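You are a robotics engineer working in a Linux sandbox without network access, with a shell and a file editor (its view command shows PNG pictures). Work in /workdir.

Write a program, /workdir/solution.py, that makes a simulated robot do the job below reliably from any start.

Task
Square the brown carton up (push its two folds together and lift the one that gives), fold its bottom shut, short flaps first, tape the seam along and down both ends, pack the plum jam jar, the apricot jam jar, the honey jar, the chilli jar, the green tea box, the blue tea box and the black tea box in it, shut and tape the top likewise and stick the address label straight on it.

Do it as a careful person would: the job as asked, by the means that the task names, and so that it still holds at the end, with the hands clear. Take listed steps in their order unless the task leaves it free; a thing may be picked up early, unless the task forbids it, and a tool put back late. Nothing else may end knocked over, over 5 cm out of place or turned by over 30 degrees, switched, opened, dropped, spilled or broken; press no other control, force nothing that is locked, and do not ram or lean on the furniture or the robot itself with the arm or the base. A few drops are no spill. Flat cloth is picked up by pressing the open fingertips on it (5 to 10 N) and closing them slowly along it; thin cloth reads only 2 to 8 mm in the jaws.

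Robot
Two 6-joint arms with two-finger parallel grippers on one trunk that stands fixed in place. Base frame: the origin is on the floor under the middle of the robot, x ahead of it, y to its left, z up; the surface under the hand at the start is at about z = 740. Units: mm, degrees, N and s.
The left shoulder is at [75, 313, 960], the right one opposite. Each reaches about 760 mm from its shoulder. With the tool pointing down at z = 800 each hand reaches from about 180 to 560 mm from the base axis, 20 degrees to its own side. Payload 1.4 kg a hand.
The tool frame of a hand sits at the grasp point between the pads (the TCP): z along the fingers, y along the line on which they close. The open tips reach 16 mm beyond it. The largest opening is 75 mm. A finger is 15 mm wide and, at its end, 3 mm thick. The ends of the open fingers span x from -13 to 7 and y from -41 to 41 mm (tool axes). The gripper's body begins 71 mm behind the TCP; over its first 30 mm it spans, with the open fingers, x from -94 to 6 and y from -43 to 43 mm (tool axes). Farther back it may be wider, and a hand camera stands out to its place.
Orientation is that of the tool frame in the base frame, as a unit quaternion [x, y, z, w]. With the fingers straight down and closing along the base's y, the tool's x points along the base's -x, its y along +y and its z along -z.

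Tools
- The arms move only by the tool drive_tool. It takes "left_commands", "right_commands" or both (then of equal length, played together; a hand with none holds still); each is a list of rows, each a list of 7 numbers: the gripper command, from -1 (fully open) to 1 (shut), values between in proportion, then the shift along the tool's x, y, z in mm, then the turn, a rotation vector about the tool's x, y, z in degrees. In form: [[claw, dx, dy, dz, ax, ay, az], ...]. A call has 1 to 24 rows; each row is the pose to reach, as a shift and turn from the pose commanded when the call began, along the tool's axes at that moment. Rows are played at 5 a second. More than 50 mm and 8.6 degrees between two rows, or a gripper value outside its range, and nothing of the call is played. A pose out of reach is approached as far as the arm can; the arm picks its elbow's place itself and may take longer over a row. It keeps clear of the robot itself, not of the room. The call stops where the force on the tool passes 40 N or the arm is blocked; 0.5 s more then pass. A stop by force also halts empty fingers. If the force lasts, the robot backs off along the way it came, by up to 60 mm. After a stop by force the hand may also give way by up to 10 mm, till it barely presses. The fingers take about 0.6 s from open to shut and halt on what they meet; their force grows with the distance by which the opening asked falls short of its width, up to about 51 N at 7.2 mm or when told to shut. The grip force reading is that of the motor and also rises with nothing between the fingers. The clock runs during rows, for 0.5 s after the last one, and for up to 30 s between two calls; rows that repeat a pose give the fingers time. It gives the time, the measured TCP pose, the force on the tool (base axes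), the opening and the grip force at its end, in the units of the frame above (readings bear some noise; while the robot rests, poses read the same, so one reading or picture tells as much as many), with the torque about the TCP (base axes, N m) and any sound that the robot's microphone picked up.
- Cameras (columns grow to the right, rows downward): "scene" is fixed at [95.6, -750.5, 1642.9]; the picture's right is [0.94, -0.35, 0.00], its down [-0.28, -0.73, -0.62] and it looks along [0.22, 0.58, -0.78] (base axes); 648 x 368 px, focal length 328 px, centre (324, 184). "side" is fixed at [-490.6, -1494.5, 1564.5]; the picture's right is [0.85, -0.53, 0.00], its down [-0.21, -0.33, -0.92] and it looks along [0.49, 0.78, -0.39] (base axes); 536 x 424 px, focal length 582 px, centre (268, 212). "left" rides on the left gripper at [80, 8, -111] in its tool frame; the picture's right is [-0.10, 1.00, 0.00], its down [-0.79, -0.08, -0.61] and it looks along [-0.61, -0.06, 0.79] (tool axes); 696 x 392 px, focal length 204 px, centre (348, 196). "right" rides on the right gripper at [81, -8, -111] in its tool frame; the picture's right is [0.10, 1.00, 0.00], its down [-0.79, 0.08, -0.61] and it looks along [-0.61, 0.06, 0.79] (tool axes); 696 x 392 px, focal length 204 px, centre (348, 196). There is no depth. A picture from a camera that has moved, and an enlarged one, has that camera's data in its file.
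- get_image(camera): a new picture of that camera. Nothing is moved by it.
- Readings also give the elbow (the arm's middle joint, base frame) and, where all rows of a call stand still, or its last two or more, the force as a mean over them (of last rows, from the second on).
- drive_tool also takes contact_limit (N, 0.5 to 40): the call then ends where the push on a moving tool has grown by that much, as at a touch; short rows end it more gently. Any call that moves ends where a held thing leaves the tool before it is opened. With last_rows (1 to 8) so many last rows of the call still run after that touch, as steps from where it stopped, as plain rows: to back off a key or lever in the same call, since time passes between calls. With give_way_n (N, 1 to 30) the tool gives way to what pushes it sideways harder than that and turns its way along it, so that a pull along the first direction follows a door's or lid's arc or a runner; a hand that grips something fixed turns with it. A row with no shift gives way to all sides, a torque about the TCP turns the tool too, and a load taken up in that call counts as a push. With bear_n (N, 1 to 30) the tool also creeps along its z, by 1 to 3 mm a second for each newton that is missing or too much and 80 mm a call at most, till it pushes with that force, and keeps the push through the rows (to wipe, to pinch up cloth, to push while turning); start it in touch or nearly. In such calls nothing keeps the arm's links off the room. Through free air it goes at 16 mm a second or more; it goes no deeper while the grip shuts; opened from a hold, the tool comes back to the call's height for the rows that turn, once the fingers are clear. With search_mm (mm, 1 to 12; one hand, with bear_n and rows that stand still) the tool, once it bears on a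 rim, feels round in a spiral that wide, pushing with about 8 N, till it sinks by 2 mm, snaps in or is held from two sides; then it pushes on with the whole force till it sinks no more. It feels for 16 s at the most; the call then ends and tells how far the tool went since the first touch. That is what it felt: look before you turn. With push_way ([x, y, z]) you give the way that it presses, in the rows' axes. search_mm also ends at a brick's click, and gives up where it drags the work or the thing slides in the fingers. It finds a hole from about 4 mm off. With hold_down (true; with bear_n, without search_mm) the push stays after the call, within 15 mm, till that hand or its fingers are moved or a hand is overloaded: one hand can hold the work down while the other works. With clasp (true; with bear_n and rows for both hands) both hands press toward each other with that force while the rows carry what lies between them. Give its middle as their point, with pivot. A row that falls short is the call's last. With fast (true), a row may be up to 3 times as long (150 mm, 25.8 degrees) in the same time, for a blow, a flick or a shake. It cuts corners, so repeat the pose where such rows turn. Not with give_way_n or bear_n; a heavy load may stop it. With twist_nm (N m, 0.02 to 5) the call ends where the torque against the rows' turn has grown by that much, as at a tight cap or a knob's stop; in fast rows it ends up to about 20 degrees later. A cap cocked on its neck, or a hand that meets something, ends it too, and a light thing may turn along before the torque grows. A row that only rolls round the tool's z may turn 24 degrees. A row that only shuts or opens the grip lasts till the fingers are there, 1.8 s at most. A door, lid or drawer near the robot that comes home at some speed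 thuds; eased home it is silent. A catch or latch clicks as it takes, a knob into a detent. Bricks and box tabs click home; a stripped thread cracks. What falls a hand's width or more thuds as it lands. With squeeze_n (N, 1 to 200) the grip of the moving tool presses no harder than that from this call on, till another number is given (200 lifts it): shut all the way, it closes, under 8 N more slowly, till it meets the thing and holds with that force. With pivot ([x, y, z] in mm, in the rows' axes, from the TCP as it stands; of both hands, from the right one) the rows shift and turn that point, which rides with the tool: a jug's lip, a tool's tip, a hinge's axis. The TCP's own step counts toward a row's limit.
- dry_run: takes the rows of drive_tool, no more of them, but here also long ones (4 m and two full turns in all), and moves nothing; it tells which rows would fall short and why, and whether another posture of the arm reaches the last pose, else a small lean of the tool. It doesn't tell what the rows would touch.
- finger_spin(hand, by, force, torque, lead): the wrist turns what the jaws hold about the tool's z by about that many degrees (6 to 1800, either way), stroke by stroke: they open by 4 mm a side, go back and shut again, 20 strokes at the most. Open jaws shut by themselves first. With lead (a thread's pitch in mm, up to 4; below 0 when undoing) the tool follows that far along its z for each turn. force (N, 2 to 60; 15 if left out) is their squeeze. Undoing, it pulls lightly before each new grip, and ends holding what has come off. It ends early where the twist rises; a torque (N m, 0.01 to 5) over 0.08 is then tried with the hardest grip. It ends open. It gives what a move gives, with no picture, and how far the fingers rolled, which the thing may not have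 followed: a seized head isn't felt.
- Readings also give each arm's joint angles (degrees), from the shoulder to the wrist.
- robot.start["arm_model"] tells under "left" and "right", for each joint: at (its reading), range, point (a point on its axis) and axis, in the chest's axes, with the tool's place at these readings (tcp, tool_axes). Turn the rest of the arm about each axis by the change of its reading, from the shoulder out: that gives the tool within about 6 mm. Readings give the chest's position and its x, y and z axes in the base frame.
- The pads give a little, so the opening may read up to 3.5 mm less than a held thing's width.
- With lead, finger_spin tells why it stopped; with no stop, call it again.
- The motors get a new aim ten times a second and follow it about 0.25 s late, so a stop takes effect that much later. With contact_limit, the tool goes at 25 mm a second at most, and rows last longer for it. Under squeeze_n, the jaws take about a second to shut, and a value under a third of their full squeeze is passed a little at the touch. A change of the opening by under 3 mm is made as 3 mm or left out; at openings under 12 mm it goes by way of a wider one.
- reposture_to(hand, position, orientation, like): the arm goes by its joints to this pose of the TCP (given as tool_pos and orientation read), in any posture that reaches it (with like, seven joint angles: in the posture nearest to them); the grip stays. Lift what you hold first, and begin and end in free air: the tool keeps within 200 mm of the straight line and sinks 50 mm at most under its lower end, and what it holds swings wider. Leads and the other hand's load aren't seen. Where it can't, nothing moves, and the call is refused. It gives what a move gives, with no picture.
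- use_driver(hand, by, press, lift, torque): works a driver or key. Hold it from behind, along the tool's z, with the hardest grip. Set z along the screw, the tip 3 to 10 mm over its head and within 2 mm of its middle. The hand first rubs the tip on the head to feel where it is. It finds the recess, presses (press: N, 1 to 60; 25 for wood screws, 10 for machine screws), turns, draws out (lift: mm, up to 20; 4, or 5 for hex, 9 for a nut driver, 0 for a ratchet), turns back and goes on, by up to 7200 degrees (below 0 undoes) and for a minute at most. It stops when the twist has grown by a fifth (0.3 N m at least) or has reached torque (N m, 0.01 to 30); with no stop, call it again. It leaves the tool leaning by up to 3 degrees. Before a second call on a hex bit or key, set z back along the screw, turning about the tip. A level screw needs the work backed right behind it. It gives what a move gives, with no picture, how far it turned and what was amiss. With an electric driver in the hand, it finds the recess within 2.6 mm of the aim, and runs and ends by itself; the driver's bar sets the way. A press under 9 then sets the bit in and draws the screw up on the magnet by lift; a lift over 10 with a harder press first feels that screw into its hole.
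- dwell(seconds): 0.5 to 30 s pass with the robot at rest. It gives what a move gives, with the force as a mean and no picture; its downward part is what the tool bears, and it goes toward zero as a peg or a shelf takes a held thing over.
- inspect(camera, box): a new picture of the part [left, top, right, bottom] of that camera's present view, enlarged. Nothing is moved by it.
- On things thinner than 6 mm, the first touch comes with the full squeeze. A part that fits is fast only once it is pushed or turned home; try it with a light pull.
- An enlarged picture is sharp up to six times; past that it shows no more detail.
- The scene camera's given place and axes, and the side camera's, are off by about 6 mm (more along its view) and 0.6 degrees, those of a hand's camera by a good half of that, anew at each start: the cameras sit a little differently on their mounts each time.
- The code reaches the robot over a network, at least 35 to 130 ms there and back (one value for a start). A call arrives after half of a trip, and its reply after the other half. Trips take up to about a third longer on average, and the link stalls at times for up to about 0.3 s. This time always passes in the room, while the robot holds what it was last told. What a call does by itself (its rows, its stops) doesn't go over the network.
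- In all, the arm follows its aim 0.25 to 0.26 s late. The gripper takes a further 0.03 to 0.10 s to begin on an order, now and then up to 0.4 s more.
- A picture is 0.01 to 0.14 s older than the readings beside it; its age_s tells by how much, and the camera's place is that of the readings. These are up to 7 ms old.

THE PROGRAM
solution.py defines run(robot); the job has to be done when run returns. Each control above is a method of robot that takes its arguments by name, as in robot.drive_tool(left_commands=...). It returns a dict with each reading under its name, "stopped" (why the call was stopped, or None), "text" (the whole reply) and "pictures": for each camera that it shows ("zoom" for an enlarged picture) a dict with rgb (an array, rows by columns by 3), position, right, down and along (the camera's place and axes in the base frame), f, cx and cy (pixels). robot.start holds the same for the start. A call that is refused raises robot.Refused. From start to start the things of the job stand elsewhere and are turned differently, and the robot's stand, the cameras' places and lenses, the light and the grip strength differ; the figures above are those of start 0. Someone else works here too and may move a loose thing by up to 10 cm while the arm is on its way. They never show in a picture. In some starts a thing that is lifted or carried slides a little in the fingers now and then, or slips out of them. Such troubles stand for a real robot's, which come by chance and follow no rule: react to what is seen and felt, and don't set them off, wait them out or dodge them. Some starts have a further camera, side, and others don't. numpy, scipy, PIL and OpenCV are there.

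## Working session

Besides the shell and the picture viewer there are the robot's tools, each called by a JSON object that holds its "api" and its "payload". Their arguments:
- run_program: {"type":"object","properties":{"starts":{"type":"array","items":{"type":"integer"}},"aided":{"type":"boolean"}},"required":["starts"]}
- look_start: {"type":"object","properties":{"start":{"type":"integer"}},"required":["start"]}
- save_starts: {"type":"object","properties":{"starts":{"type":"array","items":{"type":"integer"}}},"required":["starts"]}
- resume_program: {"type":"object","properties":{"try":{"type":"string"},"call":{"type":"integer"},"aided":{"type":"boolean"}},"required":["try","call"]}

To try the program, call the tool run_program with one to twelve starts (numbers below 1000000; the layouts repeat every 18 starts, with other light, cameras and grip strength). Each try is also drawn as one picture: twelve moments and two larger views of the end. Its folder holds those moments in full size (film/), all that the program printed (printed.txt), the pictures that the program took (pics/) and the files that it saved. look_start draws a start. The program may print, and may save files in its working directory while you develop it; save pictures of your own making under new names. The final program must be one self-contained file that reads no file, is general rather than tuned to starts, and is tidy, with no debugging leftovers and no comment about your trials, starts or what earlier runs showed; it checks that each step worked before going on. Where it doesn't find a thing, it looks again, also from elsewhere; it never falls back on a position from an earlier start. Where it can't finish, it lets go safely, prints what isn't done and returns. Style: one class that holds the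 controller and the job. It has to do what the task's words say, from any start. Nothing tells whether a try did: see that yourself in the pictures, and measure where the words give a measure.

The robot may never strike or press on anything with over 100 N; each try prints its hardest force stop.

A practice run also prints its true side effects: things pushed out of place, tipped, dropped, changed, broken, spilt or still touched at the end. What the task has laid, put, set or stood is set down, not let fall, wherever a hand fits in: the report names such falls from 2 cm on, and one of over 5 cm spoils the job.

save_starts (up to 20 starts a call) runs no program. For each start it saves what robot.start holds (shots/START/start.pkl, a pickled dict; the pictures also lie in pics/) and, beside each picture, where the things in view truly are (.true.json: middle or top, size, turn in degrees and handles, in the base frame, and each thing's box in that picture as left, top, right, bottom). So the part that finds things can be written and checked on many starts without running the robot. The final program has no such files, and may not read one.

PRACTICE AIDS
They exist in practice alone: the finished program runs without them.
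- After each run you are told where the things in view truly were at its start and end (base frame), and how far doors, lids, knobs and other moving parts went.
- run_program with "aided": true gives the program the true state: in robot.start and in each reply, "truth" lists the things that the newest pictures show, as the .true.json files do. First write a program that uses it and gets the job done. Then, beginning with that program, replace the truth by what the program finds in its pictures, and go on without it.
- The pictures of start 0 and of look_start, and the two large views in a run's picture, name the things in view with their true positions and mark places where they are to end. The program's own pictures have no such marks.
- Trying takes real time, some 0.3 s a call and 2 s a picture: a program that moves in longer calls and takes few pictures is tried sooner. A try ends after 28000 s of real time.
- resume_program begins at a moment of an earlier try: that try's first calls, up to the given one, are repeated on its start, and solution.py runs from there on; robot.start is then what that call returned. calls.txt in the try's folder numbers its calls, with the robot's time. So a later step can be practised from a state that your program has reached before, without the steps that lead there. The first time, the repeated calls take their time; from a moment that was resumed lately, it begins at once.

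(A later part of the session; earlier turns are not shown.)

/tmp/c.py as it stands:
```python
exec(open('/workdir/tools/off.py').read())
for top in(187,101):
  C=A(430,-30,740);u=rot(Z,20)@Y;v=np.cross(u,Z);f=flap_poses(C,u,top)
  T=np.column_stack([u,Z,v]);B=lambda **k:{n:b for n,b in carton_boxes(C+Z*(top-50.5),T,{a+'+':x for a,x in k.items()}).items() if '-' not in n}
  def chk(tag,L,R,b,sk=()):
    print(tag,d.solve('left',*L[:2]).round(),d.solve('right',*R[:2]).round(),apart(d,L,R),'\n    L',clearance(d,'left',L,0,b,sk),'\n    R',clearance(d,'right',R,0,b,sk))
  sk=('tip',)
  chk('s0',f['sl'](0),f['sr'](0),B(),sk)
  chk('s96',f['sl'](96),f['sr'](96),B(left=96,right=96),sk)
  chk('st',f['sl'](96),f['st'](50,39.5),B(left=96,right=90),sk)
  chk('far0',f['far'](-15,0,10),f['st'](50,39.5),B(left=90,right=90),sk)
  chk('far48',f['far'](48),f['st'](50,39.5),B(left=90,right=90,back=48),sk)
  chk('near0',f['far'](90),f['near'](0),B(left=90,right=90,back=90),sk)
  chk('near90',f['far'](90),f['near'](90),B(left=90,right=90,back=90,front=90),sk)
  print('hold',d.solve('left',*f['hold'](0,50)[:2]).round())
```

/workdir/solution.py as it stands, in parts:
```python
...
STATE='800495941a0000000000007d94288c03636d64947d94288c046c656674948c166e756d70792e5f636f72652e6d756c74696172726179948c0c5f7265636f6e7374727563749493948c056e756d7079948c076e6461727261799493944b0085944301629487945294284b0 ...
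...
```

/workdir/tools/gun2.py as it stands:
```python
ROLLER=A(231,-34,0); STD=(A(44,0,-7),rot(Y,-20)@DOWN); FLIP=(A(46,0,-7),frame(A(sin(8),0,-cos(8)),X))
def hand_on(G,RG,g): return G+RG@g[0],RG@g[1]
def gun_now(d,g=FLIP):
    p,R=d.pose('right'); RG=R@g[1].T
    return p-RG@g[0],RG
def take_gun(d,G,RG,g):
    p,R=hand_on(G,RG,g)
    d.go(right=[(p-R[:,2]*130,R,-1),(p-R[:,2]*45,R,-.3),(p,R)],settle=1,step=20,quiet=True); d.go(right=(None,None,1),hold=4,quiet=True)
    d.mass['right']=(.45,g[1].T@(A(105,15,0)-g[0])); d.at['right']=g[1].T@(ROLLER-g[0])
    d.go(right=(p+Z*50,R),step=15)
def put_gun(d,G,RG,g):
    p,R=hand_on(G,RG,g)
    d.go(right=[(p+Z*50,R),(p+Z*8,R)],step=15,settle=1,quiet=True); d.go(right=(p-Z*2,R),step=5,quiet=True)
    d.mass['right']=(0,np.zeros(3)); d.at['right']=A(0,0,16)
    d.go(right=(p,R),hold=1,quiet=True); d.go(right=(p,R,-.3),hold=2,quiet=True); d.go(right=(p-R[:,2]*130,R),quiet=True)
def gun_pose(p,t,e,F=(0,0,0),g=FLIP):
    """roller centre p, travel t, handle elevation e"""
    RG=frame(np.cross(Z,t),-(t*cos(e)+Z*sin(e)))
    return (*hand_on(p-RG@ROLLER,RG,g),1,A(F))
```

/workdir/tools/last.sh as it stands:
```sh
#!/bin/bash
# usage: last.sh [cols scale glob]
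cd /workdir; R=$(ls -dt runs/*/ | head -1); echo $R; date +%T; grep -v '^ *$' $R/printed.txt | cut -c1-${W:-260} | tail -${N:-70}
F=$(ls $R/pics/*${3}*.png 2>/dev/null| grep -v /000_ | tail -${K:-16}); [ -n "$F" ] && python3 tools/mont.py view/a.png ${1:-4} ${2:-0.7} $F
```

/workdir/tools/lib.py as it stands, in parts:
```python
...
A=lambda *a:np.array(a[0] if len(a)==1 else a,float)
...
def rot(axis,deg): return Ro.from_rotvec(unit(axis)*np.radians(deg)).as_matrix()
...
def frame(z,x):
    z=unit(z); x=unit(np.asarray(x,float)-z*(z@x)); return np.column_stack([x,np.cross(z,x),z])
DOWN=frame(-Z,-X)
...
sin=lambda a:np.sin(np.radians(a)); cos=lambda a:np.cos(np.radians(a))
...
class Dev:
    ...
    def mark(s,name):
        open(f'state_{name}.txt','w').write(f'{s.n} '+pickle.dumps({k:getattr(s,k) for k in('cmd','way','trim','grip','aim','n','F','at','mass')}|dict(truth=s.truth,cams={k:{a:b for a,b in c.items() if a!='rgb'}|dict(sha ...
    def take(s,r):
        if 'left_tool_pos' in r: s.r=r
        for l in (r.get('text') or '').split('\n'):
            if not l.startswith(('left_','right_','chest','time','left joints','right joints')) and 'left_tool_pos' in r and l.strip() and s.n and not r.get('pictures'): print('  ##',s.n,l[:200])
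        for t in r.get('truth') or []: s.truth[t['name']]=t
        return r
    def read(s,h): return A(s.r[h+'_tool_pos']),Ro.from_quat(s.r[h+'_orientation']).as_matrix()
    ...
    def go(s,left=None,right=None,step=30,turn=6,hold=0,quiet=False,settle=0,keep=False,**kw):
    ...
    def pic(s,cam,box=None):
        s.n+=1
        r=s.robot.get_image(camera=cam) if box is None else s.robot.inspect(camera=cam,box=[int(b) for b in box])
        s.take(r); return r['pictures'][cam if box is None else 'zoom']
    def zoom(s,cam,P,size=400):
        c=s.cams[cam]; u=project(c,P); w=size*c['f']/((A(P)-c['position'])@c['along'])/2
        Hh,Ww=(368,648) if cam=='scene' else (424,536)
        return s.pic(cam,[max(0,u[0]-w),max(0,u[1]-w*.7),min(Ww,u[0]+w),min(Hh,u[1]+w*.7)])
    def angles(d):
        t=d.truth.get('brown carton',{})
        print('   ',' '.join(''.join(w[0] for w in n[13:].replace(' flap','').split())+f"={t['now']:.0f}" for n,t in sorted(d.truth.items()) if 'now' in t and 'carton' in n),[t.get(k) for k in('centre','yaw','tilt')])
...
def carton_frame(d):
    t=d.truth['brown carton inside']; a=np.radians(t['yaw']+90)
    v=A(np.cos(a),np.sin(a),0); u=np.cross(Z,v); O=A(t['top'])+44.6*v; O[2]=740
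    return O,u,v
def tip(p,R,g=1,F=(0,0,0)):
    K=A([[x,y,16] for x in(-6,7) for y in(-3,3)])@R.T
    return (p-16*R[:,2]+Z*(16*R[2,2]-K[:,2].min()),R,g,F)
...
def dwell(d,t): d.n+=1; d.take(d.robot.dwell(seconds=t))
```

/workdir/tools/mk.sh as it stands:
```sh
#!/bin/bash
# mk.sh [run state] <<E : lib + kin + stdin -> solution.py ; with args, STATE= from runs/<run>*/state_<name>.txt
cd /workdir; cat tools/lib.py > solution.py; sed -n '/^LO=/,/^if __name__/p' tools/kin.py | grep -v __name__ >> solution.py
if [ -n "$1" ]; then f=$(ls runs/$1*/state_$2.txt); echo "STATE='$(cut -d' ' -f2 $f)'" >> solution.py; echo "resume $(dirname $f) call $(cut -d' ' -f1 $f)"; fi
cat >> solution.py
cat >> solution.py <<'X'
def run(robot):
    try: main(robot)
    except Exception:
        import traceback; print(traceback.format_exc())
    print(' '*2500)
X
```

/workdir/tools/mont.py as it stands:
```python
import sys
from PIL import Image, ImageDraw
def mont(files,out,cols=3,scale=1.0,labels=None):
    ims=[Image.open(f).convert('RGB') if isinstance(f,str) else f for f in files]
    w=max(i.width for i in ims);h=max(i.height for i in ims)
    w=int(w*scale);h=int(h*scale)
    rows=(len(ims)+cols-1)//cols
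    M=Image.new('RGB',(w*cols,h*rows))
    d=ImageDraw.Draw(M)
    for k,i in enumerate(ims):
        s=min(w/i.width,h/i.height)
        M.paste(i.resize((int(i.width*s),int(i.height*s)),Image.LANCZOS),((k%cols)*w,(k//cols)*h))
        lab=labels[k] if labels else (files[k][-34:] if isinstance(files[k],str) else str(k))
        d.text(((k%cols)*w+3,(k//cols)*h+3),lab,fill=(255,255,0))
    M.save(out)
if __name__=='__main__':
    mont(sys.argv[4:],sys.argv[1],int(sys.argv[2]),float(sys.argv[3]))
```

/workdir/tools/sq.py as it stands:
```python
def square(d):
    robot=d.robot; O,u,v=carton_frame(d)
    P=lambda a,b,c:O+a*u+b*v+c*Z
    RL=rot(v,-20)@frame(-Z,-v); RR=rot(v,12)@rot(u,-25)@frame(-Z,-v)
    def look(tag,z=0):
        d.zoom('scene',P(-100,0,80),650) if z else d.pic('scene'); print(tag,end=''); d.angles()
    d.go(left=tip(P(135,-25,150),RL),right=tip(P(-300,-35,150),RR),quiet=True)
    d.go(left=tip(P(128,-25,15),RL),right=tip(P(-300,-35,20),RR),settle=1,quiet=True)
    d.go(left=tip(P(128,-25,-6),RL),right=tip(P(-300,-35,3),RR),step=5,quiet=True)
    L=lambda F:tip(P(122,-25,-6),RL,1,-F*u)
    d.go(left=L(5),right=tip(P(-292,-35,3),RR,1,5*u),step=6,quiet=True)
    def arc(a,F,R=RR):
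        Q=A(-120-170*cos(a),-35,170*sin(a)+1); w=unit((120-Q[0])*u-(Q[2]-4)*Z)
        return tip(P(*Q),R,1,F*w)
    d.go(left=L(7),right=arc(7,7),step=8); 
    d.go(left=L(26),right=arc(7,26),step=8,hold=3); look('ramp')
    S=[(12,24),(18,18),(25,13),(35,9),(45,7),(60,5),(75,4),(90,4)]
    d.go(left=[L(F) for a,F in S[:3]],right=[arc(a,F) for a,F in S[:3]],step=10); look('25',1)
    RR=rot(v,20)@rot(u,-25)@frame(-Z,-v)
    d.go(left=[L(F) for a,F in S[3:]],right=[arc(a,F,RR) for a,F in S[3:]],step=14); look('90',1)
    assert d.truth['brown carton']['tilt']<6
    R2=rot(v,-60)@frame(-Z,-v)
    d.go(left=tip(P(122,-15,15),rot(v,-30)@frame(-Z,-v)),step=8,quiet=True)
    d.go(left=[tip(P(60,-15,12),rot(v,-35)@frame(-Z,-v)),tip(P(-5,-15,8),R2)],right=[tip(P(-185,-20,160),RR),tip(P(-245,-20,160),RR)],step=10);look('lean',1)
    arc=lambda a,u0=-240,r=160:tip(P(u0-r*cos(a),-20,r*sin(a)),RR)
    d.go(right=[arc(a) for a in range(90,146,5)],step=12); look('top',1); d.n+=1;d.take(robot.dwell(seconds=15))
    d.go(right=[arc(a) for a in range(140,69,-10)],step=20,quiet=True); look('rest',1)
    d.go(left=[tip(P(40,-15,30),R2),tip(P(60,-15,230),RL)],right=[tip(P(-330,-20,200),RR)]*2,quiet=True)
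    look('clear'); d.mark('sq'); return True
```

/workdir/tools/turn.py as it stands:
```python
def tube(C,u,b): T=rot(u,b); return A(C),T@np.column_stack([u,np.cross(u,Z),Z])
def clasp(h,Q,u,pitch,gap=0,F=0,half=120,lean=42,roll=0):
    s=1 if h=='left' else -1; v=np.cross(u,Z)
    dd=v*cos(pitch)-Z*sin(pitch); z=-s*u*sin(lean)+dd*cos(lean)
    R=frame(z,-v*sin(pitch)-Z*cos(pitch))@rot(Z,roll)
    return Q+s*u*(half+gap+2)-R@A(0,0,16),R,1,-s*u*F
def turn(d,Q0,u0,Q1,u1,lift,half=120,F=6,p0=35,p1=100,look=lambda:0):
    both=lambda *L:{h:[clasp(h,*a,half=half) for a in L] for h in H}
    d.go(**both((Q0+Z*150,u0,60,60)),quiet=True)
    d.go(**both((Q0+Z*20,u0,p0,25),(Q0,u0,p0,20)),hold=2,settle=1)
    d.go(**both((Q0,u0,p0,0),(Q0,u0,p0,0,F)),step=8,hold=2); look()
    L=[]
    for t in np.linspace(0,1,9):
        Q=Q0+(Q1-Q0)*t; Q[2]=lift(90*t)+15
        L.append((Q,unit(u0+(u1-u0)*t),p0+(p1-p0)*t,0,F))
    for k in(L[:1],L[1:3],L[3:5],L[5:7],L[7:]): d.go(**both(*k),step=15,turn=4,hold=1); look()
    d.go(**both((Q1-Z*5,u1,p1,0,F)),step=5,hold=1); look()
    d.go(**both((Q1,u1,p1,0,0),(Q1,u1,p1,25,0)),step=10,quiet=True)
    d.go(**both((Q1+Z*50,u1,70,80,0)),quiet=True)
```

```bash
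cd /workdir
python3 - <<'E'
import re
s=open('/workdir/tools/sq.py').read()
s=s.replace("d.n+=1;d.take(robot.dwell(seconds=15))","dwell(d,30)")
open('/workdir/tools/sq.py','w').write(s)
E
cat > tools/flap.py <<'E'
def standing(d):
    t=d.truth['brown carton inside']; a=np.radians(t['yaw']+90); v=A(np.cos(a),np.sin(a),0); u=np.cross(Z,v)
    k=d.truth['brown carton right wall']['now']
    return A(*t['top'][:2],740)-85*cos(k)*u,u,v
def on_flap(Hh,n,a,r,R,F=0,off=0,w=0):
    """fingertips on the outside of the flap hinged at Hh with outward normal n"""
    f=Z*cos(a)-n*sin(a); m=n*cos(a)+Z*sin(a)
    K=A([[x,y,16] for x in(-6,7) for y in(-3-w/2,3+w/2)])@R.T
    return Hh+f*r+m*(1.75+off)-R[:,2]*16+m*((R[:,2]*16)@m-(K@m).min()),R,1-w/37.5,-m*F
def flap_poses(C,u,top):
    v=np.cross(u,Z); P=lambda a,b,c:C+a*u+b*v+(top+c)*Z
    RS=lambda l:frame(-Z*cos(l)+u*sin(l),u); RH=frame(-Z*cos(40)-u*sin(40),u)
    f=dict(P=P)
    f['sl']=lambda a,F=0,off=0:on_flap(P(118.3,0,-3.5),u,a,np.interp(a,[40,95],[62,46]),RH,F,off,70)
    f['sr']=lambda a,F=0,off=0:on_flap(P(-118.3,0,-3.5),-u,a,62,RS(28),F,off,70)
    f['st']=lambda s,l,z=0,F=0,b=-22:tip(P(s,b,-1.7+z),RS(l),1,-F*Z)
    RF=rot(v,-30)@frame(-Z,-v); RN=rot(v,15)@rot(u,-20)@frame(-Z,-v)
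    f['far']=lambda a,F=0,off=0:on_flap(P(60,85,0),v,a,64,RF,F,off)
    f['near']=lambda a,F=0,off=0:on_flap(P(-40,-85,0),-v,a,64,RN,F,off)
    f['hold']=lambda z,w,F=0,s=55:tip(P(s,0,1.7+z),RH,1-w/37.5,-F*Z)
    return f
def up(w,dz,du=0): return (w[0]+Z*dz+du,w[1],w[2])
def flaps(d,top,look):
    C,u,v=standing(d); f=flap_poses(C,u,top); now=lambda n:d.truth[f'brown carton {n} {"bottom" if top>150 else "top"} flap']['now']
    d.go(left=[up(f['sl'](-15,0,25),70),f['sl'](-15,0,15)],right=[up(f['sr'](-15,0,15),70),f['sr'](-15,0,10)],hold=1,quiet=True)
    for S in(np.linspace(0,48,5),np.linspace(60,96,4)):
        d.go(left=[f['sl'](a,min(a/8,6)) for a in S],right=[f['sr'](a,min(a/10,4.5)) for a in S],step=15,hold=1); look('short')
        assert now('left')>25
    d.go(right=[f['st'](-50,30,0,3,0),f['st'](-50,30,0,3,0),f['st'](48,34,0,2),f['st'](50,39.5,-2,5)],step=15,hold=1); look('stance')
    d.go(left=[f['sl'](a,0,10) for a in(80,50,20)],quiet=True); look('left off'); d.mark('stance')
    C,u,v=standing(d); f=flap_poses(C,u,top)
    d.go(left=[up(f['sl'](20,0,10),70),up(f['far'](-15,0,10),70),f['far'](-15,0,10)],quiet=True)
    d.go(left=[f['far'](a,min(a/8,5)) for a in(0,12,25,37,48)],step=15,hold=1); look('far48'); assert now('back')>25
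    d.go(right=[f['st'](30,34,25),f['st'](-30,30,125)],quiet=True); look('right off')
    d.go(left=[f['far'](a,6) for a in(60,75,90)],right=[up(f['near'](-15,0,10),70),up(f['near'](-15,0,10),35),f['near'](-15,0,10)],step=15,quiet=True)
    d.go(right=[f['near'](a,min(a/8,6)) for a in np.linspace(0,90,8)],step=15,hold=1); look('both'); dwell(d,15)
    d.go(left=[f['far'](a,0,8) for a in(80,60,40)]+[up(f['far'](40,0,8),80,u*80)],right=[f['near'](a,0,8) for a in(80,60,40)]+[up(f['near'](40,0,8),80,-u*80)],quiet=True); look('rest'); d.mark('folded')
E
(cat tools/sq.py tools/turn.py tools/flap.py tools/gun2.py; cat <<'E'
PARK=(A(300,-470,769),rot(Z,50))
def main(robot):
    d=Dev(robot)
    def look(tag=''): d.zoom('scene',A(430,-30,930),500); print(tag,end=''); d.angles()
    take_gun(d,A(383,-329,769),np.eye(3),STD); d.go(right=(d.aim['right'][0]+Z*60,None),quiet=True)
    p,R=hand_on(*PARK,STD); d.go(right=(p+Z*110,R),quiet=True); put_gun(d,*PARK,STD); d.pic('scene'); print(d.truth['red tape gun'])
    square(d); O,u,v=carton_frame(d)
    a=d.truth['brown carton right wall']['now']; Q=O-90*cos(a)*u+90*Z-30*v
    turn(d,Q,u,A(415,-55,740+166.5),rot(Z,10)@Y,lambda b:740+166.5*sin(b)+90*cos(b),p0=32,p1=95)
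    look('up'); d.mark('up')
    flaps(d,187,look)
E
) | tools/mk.sh; sed -i 's/C=A(430,-30,740);u=rot(Z,20)/C=A(415,-55,740);u=rot(Z,10)/; s/for top in(187,101)/for top in(187,)/; s/apart(d,L,R)/apart(d,L,R,37.5*(1-L[2]),37.5*(1-R[2]))/; s/L,0,b/L,37.5*(1-L[2]),b/; s/R,0,b/R,37.5*(1-R[2]),b/' /tmp/c.py; python3 /tmp/c.py | head -12
```

```text
s0 [ 26.   7.  96.  47.  59. -43.] [ 0. 32. 68. 86. 63. 75.] finger|camera=210 
    L finger/left+=4 finger/front+=39 finger/back+=39 body/left+=72 
    R finger/right+=9 finger/front+=40 finger/back+=40 body/right+=69
s96 [ 33.  15. 101.  31.  62. -36.] [10. 30. 86. 65. 62. 86.] body|camera=92 
    L finger/left+=13 finger/front+=23 finger/back+=23 finger/left=29 
    R finger/right+=9 finger/right=18 finger/front+=23 finger/back+=23
st [ 33.  15. 101.  31.  62. -36.] [ 22.  26.  97.  48.  52. 102.] tip|tip=16 
    L finger/left+=13 finger/front+=23 finger/back+=23 finger/left=29 
    R finger/right+=2 body/right+=11 finger/left+=18 body/front+=18
!! out of reach left [521.2  32.8 997.8] [20. 56. 22. 77. 64. 40.] [-2.  0. -1. -3. -4.  3.]
far0 [20. 56. 22. 77. 64. 40.] [ 22.  26.  97.  48.  52. 102.] camera|camera=95 
    L finger/back+=23 body/back+=38 finger/back=72 finger/left+=75 
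```

{"api": "run_program", "payload": {"starts": [15], "aided": true}}

```text
start 15: the program ran to its end; ended at 128 s after 62 calls; force stops 0; side effects: parcel back bottom is still touched; parcel right bottom is still touched; picture: runs/032_start15/film.png
truly, at the start (base frame, mm): brown carton middle [463.0, 70.0, 742.0], turned -90.0 degrees; plum jam jar middle [343.0, 237.0, 771.0], turned -158.0 degrees; brown carton inside top [418.0, 70.0, 828.0], turned -90.0 degrees; apricot jam jar middle [340.0, 377.0, 771.0], turned 73.0 degrees; honey jar middle [478.0, 342.0, 771.0], turned -95.0 degrees; chilli jar middle [429.0, 412.0, 771.0], turned 163.0 degrees; green tea box middle [541.0, 331.0, 774.0], turned 80.0 degrees; blue tea box middle [631.0, 294.0, 774.0], turned 121.0 degrees; black tea box middle [644.0, 83.0, 774.0], turned -38.0 degrees; address label middle [513.0, -455.0, 815.0], turned -90.0 degrees; brown carton back bottom flap middle [369.0, -100.0, 752.0], turned to 0.0 degrees (shut 90.0, open 0.0); brown carton front bottom flap middle [369.0, 70.0, 742.0], turned to 0.0 degrees (shut 90.0, open 0.0); brown carton right bottom flap middle [373.0, -135.0, 745.0], turned to -0.0 degrees (shut 90.0, open 0.0); brown carton left bottom flap middle [373.0, 105.0, 749.0], turned to 0.0 degrees (shut 90.0, open 0.0); brown carton back wall middle [463.0, -100.0, 752.0], turned to 178.0 degrees (shut 90.0, open 0.0); brown carton right wall middle [463.0, -135.0, 745.0], turned to 2.0 degrees (shut 90.0, open 0.0)
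truly, at the end (base frame, mm): brown carton middle [245.0, -26.0, 876.0], turned -59.0 degrees; plum jam jar middle [343.0, 237.0, 771.0], turned -158.0 degrees; brown carton inside top [320.0, 18.0, 921.0], turned -59.0 degrees; apricot jam jar middle [340.0, 377.0, 771.0], turned 73.0 degrees; honey jar middle [478.0, 342.0, 771.0], turned -95.0 degrees; chilli jar middle [429.0, 412.0, 771.0], turned 163.0 degrees; green tea box middle [541.0, 331.0, 774.0], turned 80.0 degrees; blue tea box middle [631.0, 294.0, 774.0], turned 121.0 degrees; black tea box middle [644.0, 83.0, 774.0], turned -38.0 degrees; address label middle [513.0, -455.0, 815.0], turned -90.0 degrees; brown carton right bottom flap middle [363.0, -52.0, 917.0], turned to 98.4 degrees (shut 90.0, open 0.0); brown carton back bottom flap middle [397.0, 56.0, 970.0], turned to 0.9 degrees (shut 90.0, open 0.0); brown carton right wall middle [384.0, -89.0, 876.0], turned to 87.7 degrees (shut 90.0, open 0.0); brown carton back wall middle [398.0, 57.0, 876.0], turned to 92.3 degrees (shut 90.0, open 0.0); brown carton left bottom flap middle [276.0, 91.0, 950.0], turned to 51.6 degrees (shut 90.0, open 0.0); brown carton front bottom flap middle [244.0, -26.0, 970.0], turned to -1.3 degrees (shut 90.0, open 0.0)
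truly, parts that move: brown carton back bottom flap turns from 90 (shut) to 0 (open) degrees: 0 at the start, -3.5 to 0.9 on the way, 0.9 at the end; brown carton front bottom flap turns from 90 (shut) to 0 (open) degrees: 0 at the start, -3.8 to 0.5 on the way, -1.3 at the end; brown carton right bottom flap turns from 90 (shut) to 0 (open) degrees: -0 at the start, -0 to 98.5 on the way, 98.4 at the end; brown carton left bottom flap turns from 90 (shut) to 0 (open) degrees: 0 at the start, 0 to 94.8 on the way, 51.6 at the end; brown carton back wall turns from 90 (shut) to 0 (open) degrees: 178 at the start, 45 to 178 on the way, 92.3 at the end; brown carton right wall turns from 90 (shut) to 0 (open) degrees: 2 at the start, 2 to 135 on the way, 87.7 at the end; brown carton left wall turns from 90 (shut) to 0 (open) degrees: 2 at the start, 2 to 135 on the way, 87.7 at the end; brown carton left top flap turns from 90 (shut) to 0 (open) degrees: 0 at the start, 0 to 2.1 on the way, 1.3 at the end
```

```bash
cd /workdir && N=200 W=170 K=12 tools/last.sh 4 0.7 zoom | grep -v '^\[' | tail -40
```

```text
runs/032_start15/
10:38:59
{'name': 'red tape gun', 'centre': [345.0, -390.0, 769.0], 'size': [307.0, 125.0, 58.0], 'yaw': 51.0, 'tilt': 0, 'foot_top_z': [740.0, 798.0], 'handles': [[299.0, -473.0,
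ramp    bb=0 bw=173 fb=0 lb=0 lt=0 lw=7 rb=-0 rw=2 [[462.0, 69.0, 742.0], -91.0, 0]
25    bb=0 bw=154 fb=0 lb=0 lt=0 lw=26 rb=-0 rw=26 [[462.0, 68.0, 742.0], -91.0, 0]
90    bb=0 bw=81 fb=0 lb=0 lt=0 lw=99 rb=-0 rw=99 [[454.0, 41.0, 745.0], -93.0, 1]
lean    bb=0 bw=93 fb=0 lb=0 lt=0 lw=87 rb=-0 rw=87 [[473.0, -50.0, 742.0], -89.0, 0]
top    bb=0 bw=45 fb=0 lb=0 lt=2 lw=135 rb=-0 rw=135 [[477.0, -59.0, 743.0], -89.0, 1]
rest    bb=0 bw=45 fb=0 lb=-0 lt=1 lw=94 rb=0 rt=0 rw=94 [[471.0, -66.0, 742.0], -90.0, 0]
clear    bb=0 bw=86 fb=0 lb=-0 lt=1 lw=94 rb=0 rt=0 rw=94 [[471.0, -66.0, 742.0], -90.0, 0]
up    bb=0 bw=86 fb=0 lb=-0 lt=1 lw=83 rb=0 rt=0 rw=83 [[326.0, -67.0, 876.0], -76.0, 90]
!! out of reach right [ 450.5 -235.9 1022.8] [-6. 34. 59. 86. 59. 30.] [-0.  0. -1.  0. -2. -2.]
!! out of reach right [ 451.1 -210.7  992.7] [-3. 35. 66. 86. 63. 69.] [-1.  0. -1.  0. -4. -3.]
short    bb=-4 bw=86 fb=-4 lb=48 lt=1 lw=84 rb=47 rt=0 rw=84 [[326.0, -76.0, 876.0], -71.0, 90]
short    bb=-2 bw=86 fb=-2 lb=95 lt=1 lw=88 rb=92 rt=0 rw=88 [[328.0, -75.0, 876.0], -73.0, 90]
stance    bb=-1 bw=91 fb=-1 lb=52 lt=1 lw=88 rb=98 rt=0 rw=89 [[283.0, 19.0, 876.0], -76.0, 90]
left off    bb=-1 bw=91 fb=-1 lb=52 lt=1 lw=88 rb=98 rt=0 rw=89 [[283.0, 19.0, 876.0], -76.0, 90]
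far48    bb=1 bw=92 fb=-1 lb=52 lt=1 lw=88 rb=98 rt=0 rw=88 [[245.0, -26.0, 876.0], -59.0, 90]
Traceback (most recent call last):
  File "solution.py", line 330, in run
    try: main(robot)
         ~~~~^^^^^^^
  File "solution.py", line 328, in main
    flaps(d,187,look)
    ~~~~~^^^^^^^^^^^^
  File "solution.py", line 294, in flaps
    d.go(left=[f['far'](a,min(a/8,5)) for a in(0,12,25,37,48)],step=15,hold=1); look('far48'); assert now('back')>25
                                                                                                      ^^^^^^^^^^^^^^
AssertionError
```

View /workdir/view/a.png

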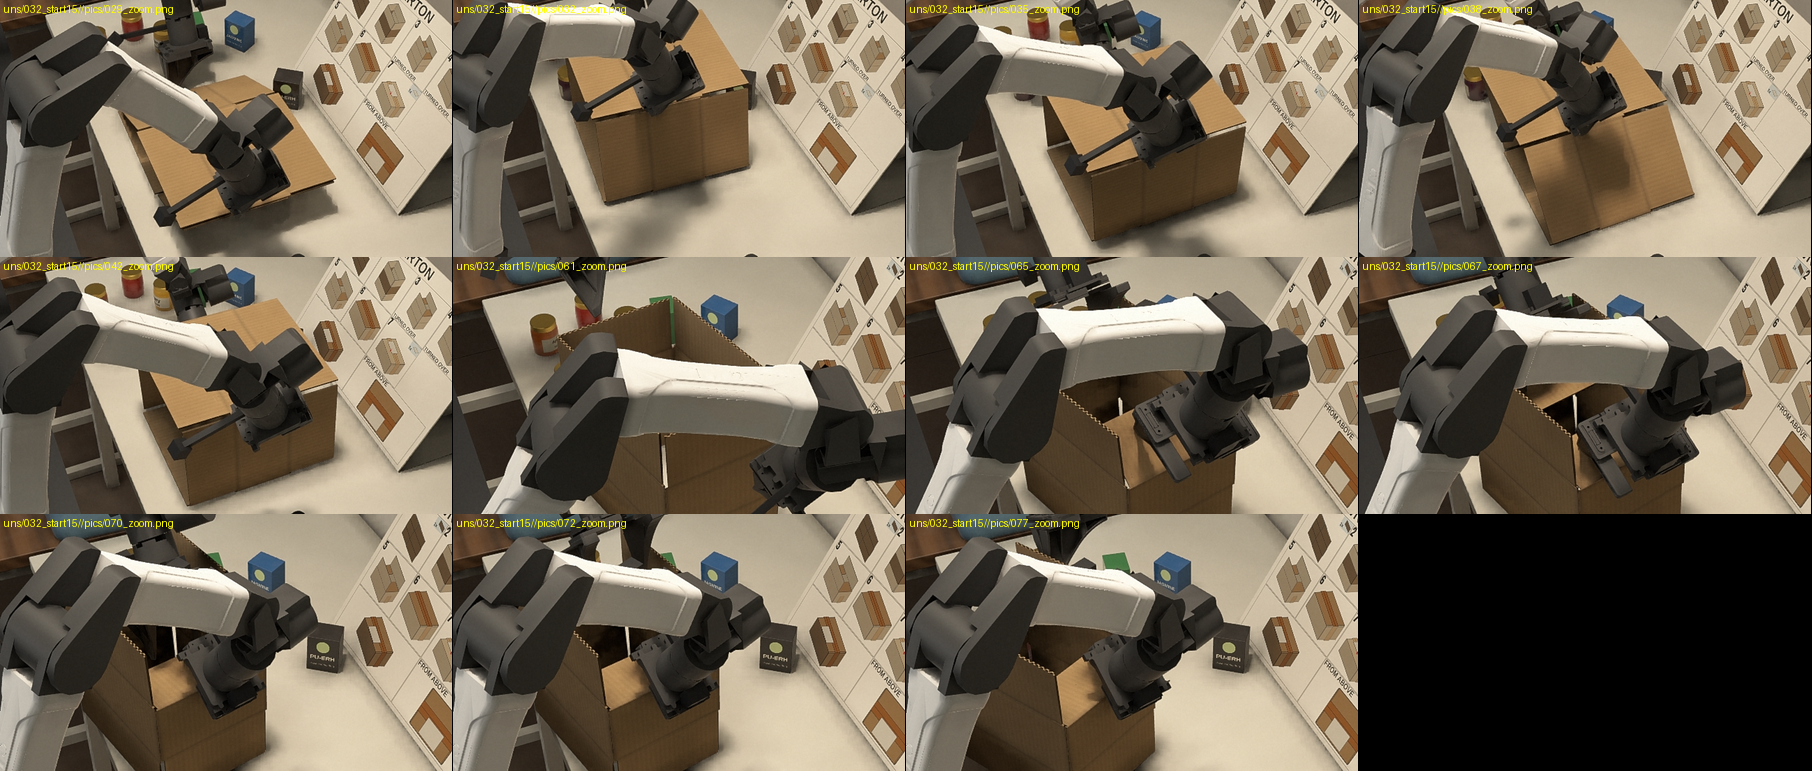

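```bash
cd /workdir
python3 - <<'E'
s=open('/workdir/tools/flap.py').read()
s=s.replace("np.interp(a,[40,95],[62,46]),RH","60,RH").replace("-u,a,62,RS(28),F,off,70)","-u,a,60,RS(np.interp(a,[30,100],[28,12])),F,off,70)")
s=s.replace("np.linspace(60,96,4)","np.linspace(60,112,5)").replace("f['sl'](a,min(a/8,6))","f['sl'](a,min(a/10,4.5))")
a=s.index("    d.go(right=[f['st'](-50"); b=s.index("    d.go(left=[f['far'](a,min")
s=s[:a]+"""    dwell(d,18)
    S=(100,85,70,55); d.go(left=[f['sl'](a,0,6) for a in S]+[up(f['sl'](55,0,6),75,u*40)],right=[f['sr'](a,0,6) for a in S]+[up(f['sr'](55,0,6),40)],quiet=True); look('rest'); d.mark('short')
    C,u,v=standing(d); f=flap_poses(C,u,top)
    d.go(right=f['st'](55,39.5,60),left=up(f['far'](-15,0,10),60),settle=1,quiet=True)
    d.go(right=[f['st'](55,39.5,35),f['st'](55,39.5,-2,5)],left=[up(f['far'](-15,0,10),30),f['far'](-15,0,10)],step=10,hold=1); look('stance')
"""+s[b:]
open('/workdir/tools/flap.py','w').write(s)
E
(cat tools/flap.py tools/gun2.py; cat <<'E'
PARK=(A(299,-473,769),rot(Z,51))
def main(robot):
    d=Dev(robot,state=STATE)
    def look(tag=''): d.zoom('side',A(430,-30,930),500); print(tag,end=''); d.angles()
    flaps(d,187,look)
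    C,u,v=standing(d); f=flap_poses(C,u,187)
    p,R=hand_on(*PARK,FLIP); d.go(right=[(A(380,-300,1000),DOWN),(p+Z*200,R)],left=f['hold'](90,60),quiet=True)
    take_gun(d,*PARK,FLIP); d.pic('right'); d.go(right=(p+Z*200,R),quiet=True)
    d.go(right=gun_pose(f['P'](-190,0,-30),u,92)); d.pic('right'); look('gun'); d.mark('gun')
    d.go(left=[f['hold'](45,60),f['hold'](0,50,10)],step=10,hold=2); look('hold'); d.pic('left'); d.mark('hold')
E
) | tools/mk.sh 032 up
```

```text
resume runs/032_start15 call 49
```

{"api": "resume_program", "payload": {"try": "runs/032_start15", "call": 49, "aided": true}}

```text
start 15: the program ran to its end; ended at 145 s after 14 calls; force stops 0; side effects: parcel left bottom is still touched; parcel back bottom is still touched; parcel right bottom is still touched; picture: runs/033_start15/film.png
truly, at the start (base frame, mm): brown carton middle [463.0, 70.0, 742.0], turned -90.0 degrees; plum jam jar middle [343.0, 237.0, 771.0], turned -158.0 degrees; brown carton inside top [418.0, 70.0, 828.0], turned -90.0 degrees; apricot jam jar middle [340.0, 377.0, 771.0], turned 73.0 degrees; honey jar middle [478.0, 342.0, 771.0], turned -95.0 degrees; chilli jar middle [429.0, 412.0, 771.0], turned 163.0 degrees; green tea box middle [541.0, 331.0, 774.0], turned 80.0 degrees; blue tea box middle [631.0, 294.0, 774.0], turned 121.0 degrees; black tea box middle [644.0, 83.0, 774.0], turned -38.0 degrees; address label middle [513.0, -455.0, 815.0], turned -90.0 degrees; brown carton back bottom flap middle [369.0, -100.0, 752.0], turned to 0.0 degrees (shut 90.0, open 0.0); brown carton front bottom flap middle [369.0, 70.0, 742.0], turned to 0.0 degrees (shut 90.0, open 0.0); brown carton right bottom flap middle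 [373.0, -135.0, 745.0], turned to -0.0 degrees (shut 90.0, open 0.0); brown carton left bottom flap middle [373.0, 105.0, 749.0], turned to 0.0 degrees (shut 90.0, open 0.0); brown carton back wall middle [463.0, -100.0, 752.0], turned to 178.0 degrees (shut 90.0, open 0.0); brown carton right wall middle [463.0, -135.0, 745.0], turned to 2.0 degrees (shut 90.0, open 0.0)
truly, at the end (base frame, mm): brown carton middle [308.0, -112.0, 876.0], turned -56.0 degrees; plum jam jar middle [343.0, 237.0, 771.0], turned -158.0 degrees; brown carton inside top [379.0, -63.0, 921.0], turned -56.0 degrees; apricot jam jar middle [340.0, 377.0, 771.0], turned 73.0 degrees; honey jar middle [478.0, 342.0, 771.0], turned -95.0 degrees; chilli jar middle [429.0, 412.0, 771.0], turned 163.0 degrees; green tea box middle [541.0, 331.0, 774.0], turned 80.0 degrees; blue tea box middle [631.0, 294.0, 774.0], turned 121.0 degrees; black tea box middle [644.0, 83.0, 774.0], turned -38.0 degrees; address label middle [513.0, -455.0, 815.0], turned -90.0 degrees; brown carton left bottom flap middle [335.0, -1.0, 916.0], turned to 99.1 degrees (shut 90.0, open 0.0); brown carton back bottom flap middle [452.0, -22.0, 970.0], turned to 4.6 degrees (shut 90.0, open 0.0); brown carton left wall middle [313.0, 35.0, 876.0], turned to 87.7 degrees (shut 90.0, open 0.0); brown carton back wall middle [455.0, -20.0, 876.0], turned to 92.3 degrees (shut 90.0, open 0.0); brown carton front bottom flap middle [307.0, -113.0, 970.0], turned to -1.3 degrees (shut 90.0, open 0.0); brown carton right bottom flap middle [427.0, -131.0, 914.0], turned to 102.5 degrees (shut 90.0, open 0.0)
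truly, parts that move: brown carton back bottom flap turns from 90 (shut) to 0 (open) degrees: 0 at the start, -3.6 to 4.7 on the way, 4.6 at the end; brown carton front bottom flap turns from 90 (shut) to 0 (open) degrees: 0 at the start, -3.5 to 0.5 on the way, -1.3 at the end; brown carton right bottom flap turns from 90 (shut) to 0 (open) degrees: -0 at the start, -0 to 116.9 on the way, 102.5 at the end; brown carton left bottom flap turns from 90 (shut) to 0 (open) degrees: 0 at the start, 0 to 121.1 on the way, 99.1 at the end; brown carton back wall turns from 90 (shut) to 0 (open) degrees: 178 at the start, 45 to 178 on the way, 92.3 at the end; brown carton right wall turns from 90 (shut) to 0 (open) degrees: 2 at the start, 2 to 135 on the way, 87.7 at the end; brown carton left wall turns from 90 (shut) to 0 (open) degrees: 2 at the start, 2 to 135 on the way, 87.7 at the end; brown carton left top flap turns from 90 (shut) to 0 (open) degrees: 0 at the start, 0 to 2.1 on the way, 1.3 at the end
```

```bash
cd /workdir && N=200 W=170 K=16 tools/last.sh 4 0.7 | tail -40
```

```text
runs/033_start15/
10:44:39
!! out of reach right [ 450.6 -232.6 1027.1] [-5. 33. 59. 86. 60. 36.] [-1.  0. -1.  0. -4. -3.]
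!! out of reach right [ 450.9 -210.2  990.8] [-3. 35. 66. 86. 63. 69.] [-1.  0. -1.  0. -4. -2.]
[51] go t=113 l p=[386.   36.4 970.3] e=[-5.8  9.2 -7. ] r=[2.3 1.4 0.6] F=[-3.4  6.7  2.6] w=69.4 q=[ 34  10  98  38  66 -31] 
[51] go t=113 r p=[ 435.3 -141.3  976.8] e=[ 2.8 -5.3 -4.4] r=[-1.3 -0.  -0.7] F=[ 5.3 -5.2  4.8] w=69.8 q=[ 9 32 71 81 68 81] 
short    bb=-4 bw=86 fb=-4 lb=46 lt=1 lw=84 rb=46 rt=0 rw=84 [[326.0, -76.0, 876.0], -70.0, 90]
[53] go t=115 l p=[396.8  20.5 911.5] e=[ 1.3  8.2 -9.2] r=[2.4 0.7 1.4] F=[ 0.7 -1.6  4.1] w=69.4 q=[ 35  16 105  24  67 -30] 
[53] go t=115 r p=[ 430.1 -126.3  921.2] e=[ 2.2 -8.5 -0.2] r=[-1.8 -0.4  0.3] F=[-1.5 -0.3  6.3] w=69.8 q=[15 31 80 69 80 87] 
short    bb=-4 bw=92 fb=-1 lb=119 lt=1 lw=88 rb=114 rt=0 rw=88 [[330.0, -76.0, 876.0], -73.0, 90]
!! out of reach right [ 431.9 -133.8 1020.3] [10. 30. 65. 86. 68. 83.] [-0.  0. -1.  1. -3. -2.]
rest    bb=-1 bw=92 fb=-1 lb=73 lt=1 lw=88 rb=70 rt=0 rw=88 [[330.0, -75.0, 876.0], -73.0, 90]
!! out of reach left [ 499.9   48.9 1057.4] [20. 48. 22. 82. 66. 41.] [-1.  0. -1. -3. -4.  2.]
!! out of reach left [ 507.7   47.8 1057.8] [19. 49. 22. 81. 66. 46.] [-2.  1. -2. -4. -5.  3.]
!! out of reach left [ 507.7   47.8 1057.8] [19. 49. 22. 81. 66. 46.] [-2.  1. -2. -4. -5.  3.]
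[60] go t=143 l p=[506.5  47.1 991.7] e=[-1.2 -0.7 -6.1] r=[ 0.4  0.8 -0.6] F=[ 4.1 -0.6  2.2] w=0.0 q=[20 48 38 72 66 43] 
[60] go t=143 r p=[375.5 -16.9 932.2] e=[-3.3 -1.1 -7.3] r=[-0.9  1.5 -0.2] F=[-0.6  0.3  3.4] w=0.0 q=[23 30 93 55 51 94] 
stance    bb=-1 bw=92 fb=-1 lb=96 lt=1 lw=88 rb=99 rt=0 rw=88 [[330.0, -75.0, 876.0], -73.0, 90]
[62] go t=145 l p=[427.   31.9 971.6] e=[ -6.7   6.7 -17.7] r=[ 2.7  3.  -0.1] F=[4.9 0.  2. ] w=0.0 q=[26 28 75 55 70 50] 
far48    bb=5 bw=92 fb=-1 lb=99 lt=1 lw=88 rb=102 rt=0 rw=88 [[308.0, -112.0, 876.0], -56.0, 90]
Traceback (most recent call last):
  File "solution.py", line 283, in run
    try: main(robot)
         ~~~~^^^^^^^
  File "solution.py", line 276, in main
    flaps(d,187,look)
    ~~~~~^^^^^^^^^^^^
  File "solution.py", line 248, in flaps
    d.go(left=[f['far'](a,min(a/8,5)) for a in(0,12,25,37,48)],step=15,hold=1); look('far48'); assert now('back')>25
                                                                                                      ^^^^^^^^^^^^^^
AssertionError
```

View /workdir/view/a.png

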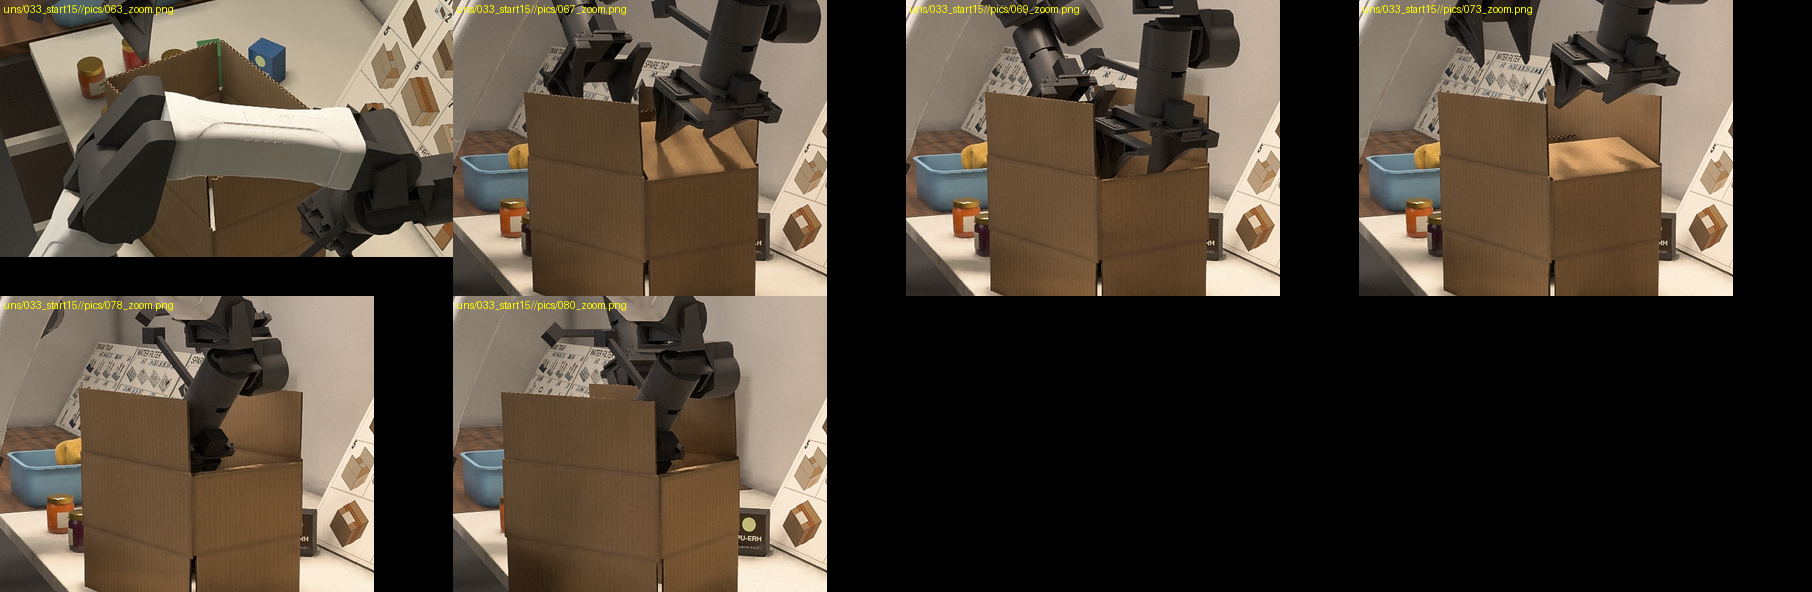

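```bash
cd /workdir
python3 - <<'E'
s=open('/workdir/tools/flap.py').read()
a=s.index("    f['st']="); b=s.index("    f['hold']")
s=s[:a]+"""    f['st']=lambda s,l,z=0,F=0,side=0:tip(P(s,22,-1.7+z),RS(l),1,-F*Z-side*v)
    RF=rot(v,10)@rot(u,-25)@frame(-Z,-v); RN=rot(v,-15)@rot(u,-35)@frame(-Z,-v)
    f['far']=lambda a,F=0,off=0:on_flap(P(-25,85,0),v,a,66,RF,F,off)
    f['near']=lambda a,F=0,off=0:on_flap(P(15,-85,0),-v,a,np.interp(a,[0,90],[76,64]),RN,F,off)
"""+s[b:]
a=s.index("    C,u,v=standing(d); f=flap_poses(C,u,top)\n    d.go(right=f['st']")
s=s[:a]+"""def longs(d,top,look):
    C,u,v=standing(d); f=flap_poses(C,u,top); now=lambda n:d.truth[f'brown carton {n} {"bottom" if top>150 else "top"} flap']['now']
    plus=lambda w,F:(*w[:3],w[3]+F)
    d.go(right=f['st'](55,39.5,60),left=up(f['near'](-15,0,10),60),settle=1,quiet=True)
    d.go(right=[f['st'](55,39.5,35),f['st'](55,39.5,-10,7)],left=[up(f['near'](-15,0,10),30),f['near'](-8,0,6)],step=10,hold=1); look('stance')
    for S in((0,6,12,20),(30,40,50)):
        d.go(left=[plus(f['near'](a,min(a/2,5)),-Z*min(a/3,3)) for a in S],right=[f['st'](55,39.5,-10,7,min(a/4,2.5)) for a in S],step=15,hold=1); look('near')
    assert now('front')>25
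    d.go(right=[f['st'](50,36,25),f['st'](-10,30,125)],quiet=True); look('right off')
    d.go(left=[f['near'](a,F) for a,F in((60,6),(75,7),(90,8),(90,12))],right=[up(f['far'](-15,0,15),h) for h in(60,45,20,0)],step=15); look('near 90')
    for S in((0,6,12,20,30,45),(60,75,90)):
        d.go(right=[f['far'](a,min(a/2,6.5)) for a in S],left=[plus(f['near'](90,12),v*min(a/3,4)*cos(a)) for a in S],step=15,hold=1); look('far')
    dwell(d,15)
    d.go(left=[f['near'](a,0,8) for a in(80,60,40)]+[up(f['near'](40,0,8),80,u*80)],right=[f['far'](a,0,8) for a in(80,60,40)]+[up(f['far'](40,0,8),50,-u*80)],quiet=True); look('rest'); d.mark('folded')
"""
open('/workdir/tools/flap.py','w').write(s)
E
(cat tools/flap.py tools/gun2.py; cat <<'E'
PARK=(A(299,-473,769),rot(Z,51))
def main(robot):
    d=Dev(robot,state=STATE)
    def look(tag=''): d.zoom('side',A(430,-30,930),500); print(tag,end=''); d.angles()
    longs(d,187,look)
    C,u,v=standing(d); f=flap_poses(C,u,187)
    p,R=hand_on(*PARK,FLIP); d.go(right=[(A(380,-300,1000),DOWN),(p+Z*200,R)],left=[f['hold'](90,60)]*2,quiet=True)
    take_gun(d,*PARK,FLIP); d.pic('right'); d.go(right=(p+Z*200,R),quiet=True)
    d.go(right=gun_pose(f['P'](-190,0,-30),u,92)); d.pic('right'); look('gun'); d.mark('gun')
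    d.go(left=[f['hold'](45,60),f['hold'](0,50,10)],step=10,hold=2); look('hold'); d.pic('left'); d.mark('hold')
E
) | tools/mk.sh 033 short
```

```text
resume runs/033_start15 call 57
```

{"api": "resume_program", "payload": {"try": "runs/033_start15", "call": 57, "aided": true}}

```text
start 15: the program ran to its end; ended at 144 s after 8 calls; force stops 0; side effects: none; picture: runs/034_start15/film.png
truly, at the start (base frame, mm): brown carton middle [463.0, 70.0, 742.0], turned -90.0 degrees; plum jam jar middle [343.0, 237.0, 771.0], turned -158.0 degrees; brown carton inside top [418.0, 70.0, 828.0], turned -90.0 degrees; apricot jam jar middle [340.0, 377.0, 771.0], turned 73.0 degrees; honey jar middle [478.0, 342.0, 771.0], turned -95.0 degrees; chilli jar middle [429.0, 412.0, 771.0], turned 163.0 degrees; green tea box middle [541.0, 331.0, 774.0], turned 80.0 degrees; blue tea box middle [631.0, 294.0, 774.0], turned 121.0 degrees; black tea box middle [644.0, 83.0, 774.0], turned -38.0 degrees; address label middle [513.0, -455.0, 815.0], turned -90.0 degrees; brown carton back bottom flap middle [369.0, -100.0, 752.0], turned to 0.0 degrees (shut 90.0, open 0.0); brown carton front bottom flap middle [369.0, 70.0, 742.0], turned to 0.0 degrees (shut 90.0, open 0.0); brown carton right bottom flap middle [373.0, -135.0, 745.0], turned to -0.0 degrees (shut 90.0, open 0.0); brown carton left bottom flap middle [373.0, 105.0, 749.0], turned to 0.0 degrees (shut 90.0, open 0.0); brown carton back wall middle [463.0, -100.0, 752.0], turned to 178.0 degrees (shut 90.0, open 0.0); brown carton right wall middle [463.0, -135.0, 745.0], turned to 2.0 degrees (shut 90.0, open 0.0)
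truly, at the end (base frame, mm): brown carton middle [330.0, -75.0, 876.0], turned -73.0 degrees; plum jam jar middle [343.0, 237.0, 771.0], turned -158.0 degrees; brown carton inside top [412.0, -49.0, 921.0], turned -73.0 degrees; apricot jam jar middle [340.0, 377.0, 771.0], turned 73.0 degrees; honey jar middle [478.0, 342.0, 771.0], turned -95.0 degrees; chilli jar middle [429.0, 412.0, 771.0], turned 163.0 degrees; green tea box middle [541.0, 331.0, 774.0], turned 80.0 degrees; blue tea box middle [631.0, 294.0, 774.0], turned 121.0 degrees; black tea box middle [644.0, 83.0, 774.0], turned -38.0 degrees; address label middle [513.0, -455.0, 815.0], turned -90.0 degrees; brown carton left bottom flap middle [388.0, 24.0, 936.0], turned to 72.9 degrees (shut 90.0, open 0.0); brown carton back bottom flap middle [498.0, -29.0, 970.0], turned to -1.4 degrees (shut 90.0, open 0.0); brown carton front bottom flap middle [329.0, -76.0, 970.0], turned to -1.4 degrees (shut 90.0, open 0.0); brown carton left wall middle [377.0, 64.0, 876.0], turned to 87.7 degrees (shut 90.0, open 0.0); brown carton back wall middle [497.0, -30.0, 876.0], turned to 92.3 degrees (shut 90.0, open 0.0); brown carton right bottom flap middle [439.0, -129.0, 938.0], turned to 70.2 degrees (shut 90.0, open 0.0)
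truly, parts that move: brown carton back bottom flap turns from 90 (shut) to 0 (open) degrees: 0 at the start, -3.6 to 0 on the way, -1.4 at the end; brown carton front bottom flap turns from 90 (shut) to 0 (open) degrees: 0 at the start, -3.5 to 0.5 on the way, -1.4 at the end; brown carton right bottom flap turns from 90 (shut) to 0 (open) degrees: -0 at the start, -0 to 116.9 on the way, 70.2 at the end; brown carton left bottom flap turns from 90 (shut) to 0 (open) degrees: 0 at the start, 0 to 121.1 on the way, 72.9 at the end; brown carton back wall turns from 90 (shut) to 0 (open) degrees: 178 at the start, 92.3 to 178 on the way, 92.3 at the end; brown carton right wall turns from 90 (shut) to 0 (open) degrees: 2 at the start, 2 to 87.7 on the way, 87.7 at the end; brown carton left wall turns from 90 (shut) to 0 (open) degrees: 83.3 at the start, 83.3 to 87.7 on the way, 87.7 at the end; brown carton right top flap turns from 90 (shut) to 0 (open) degrees: 0 at the start, 0 to 0 on the way, 0 at the end
```

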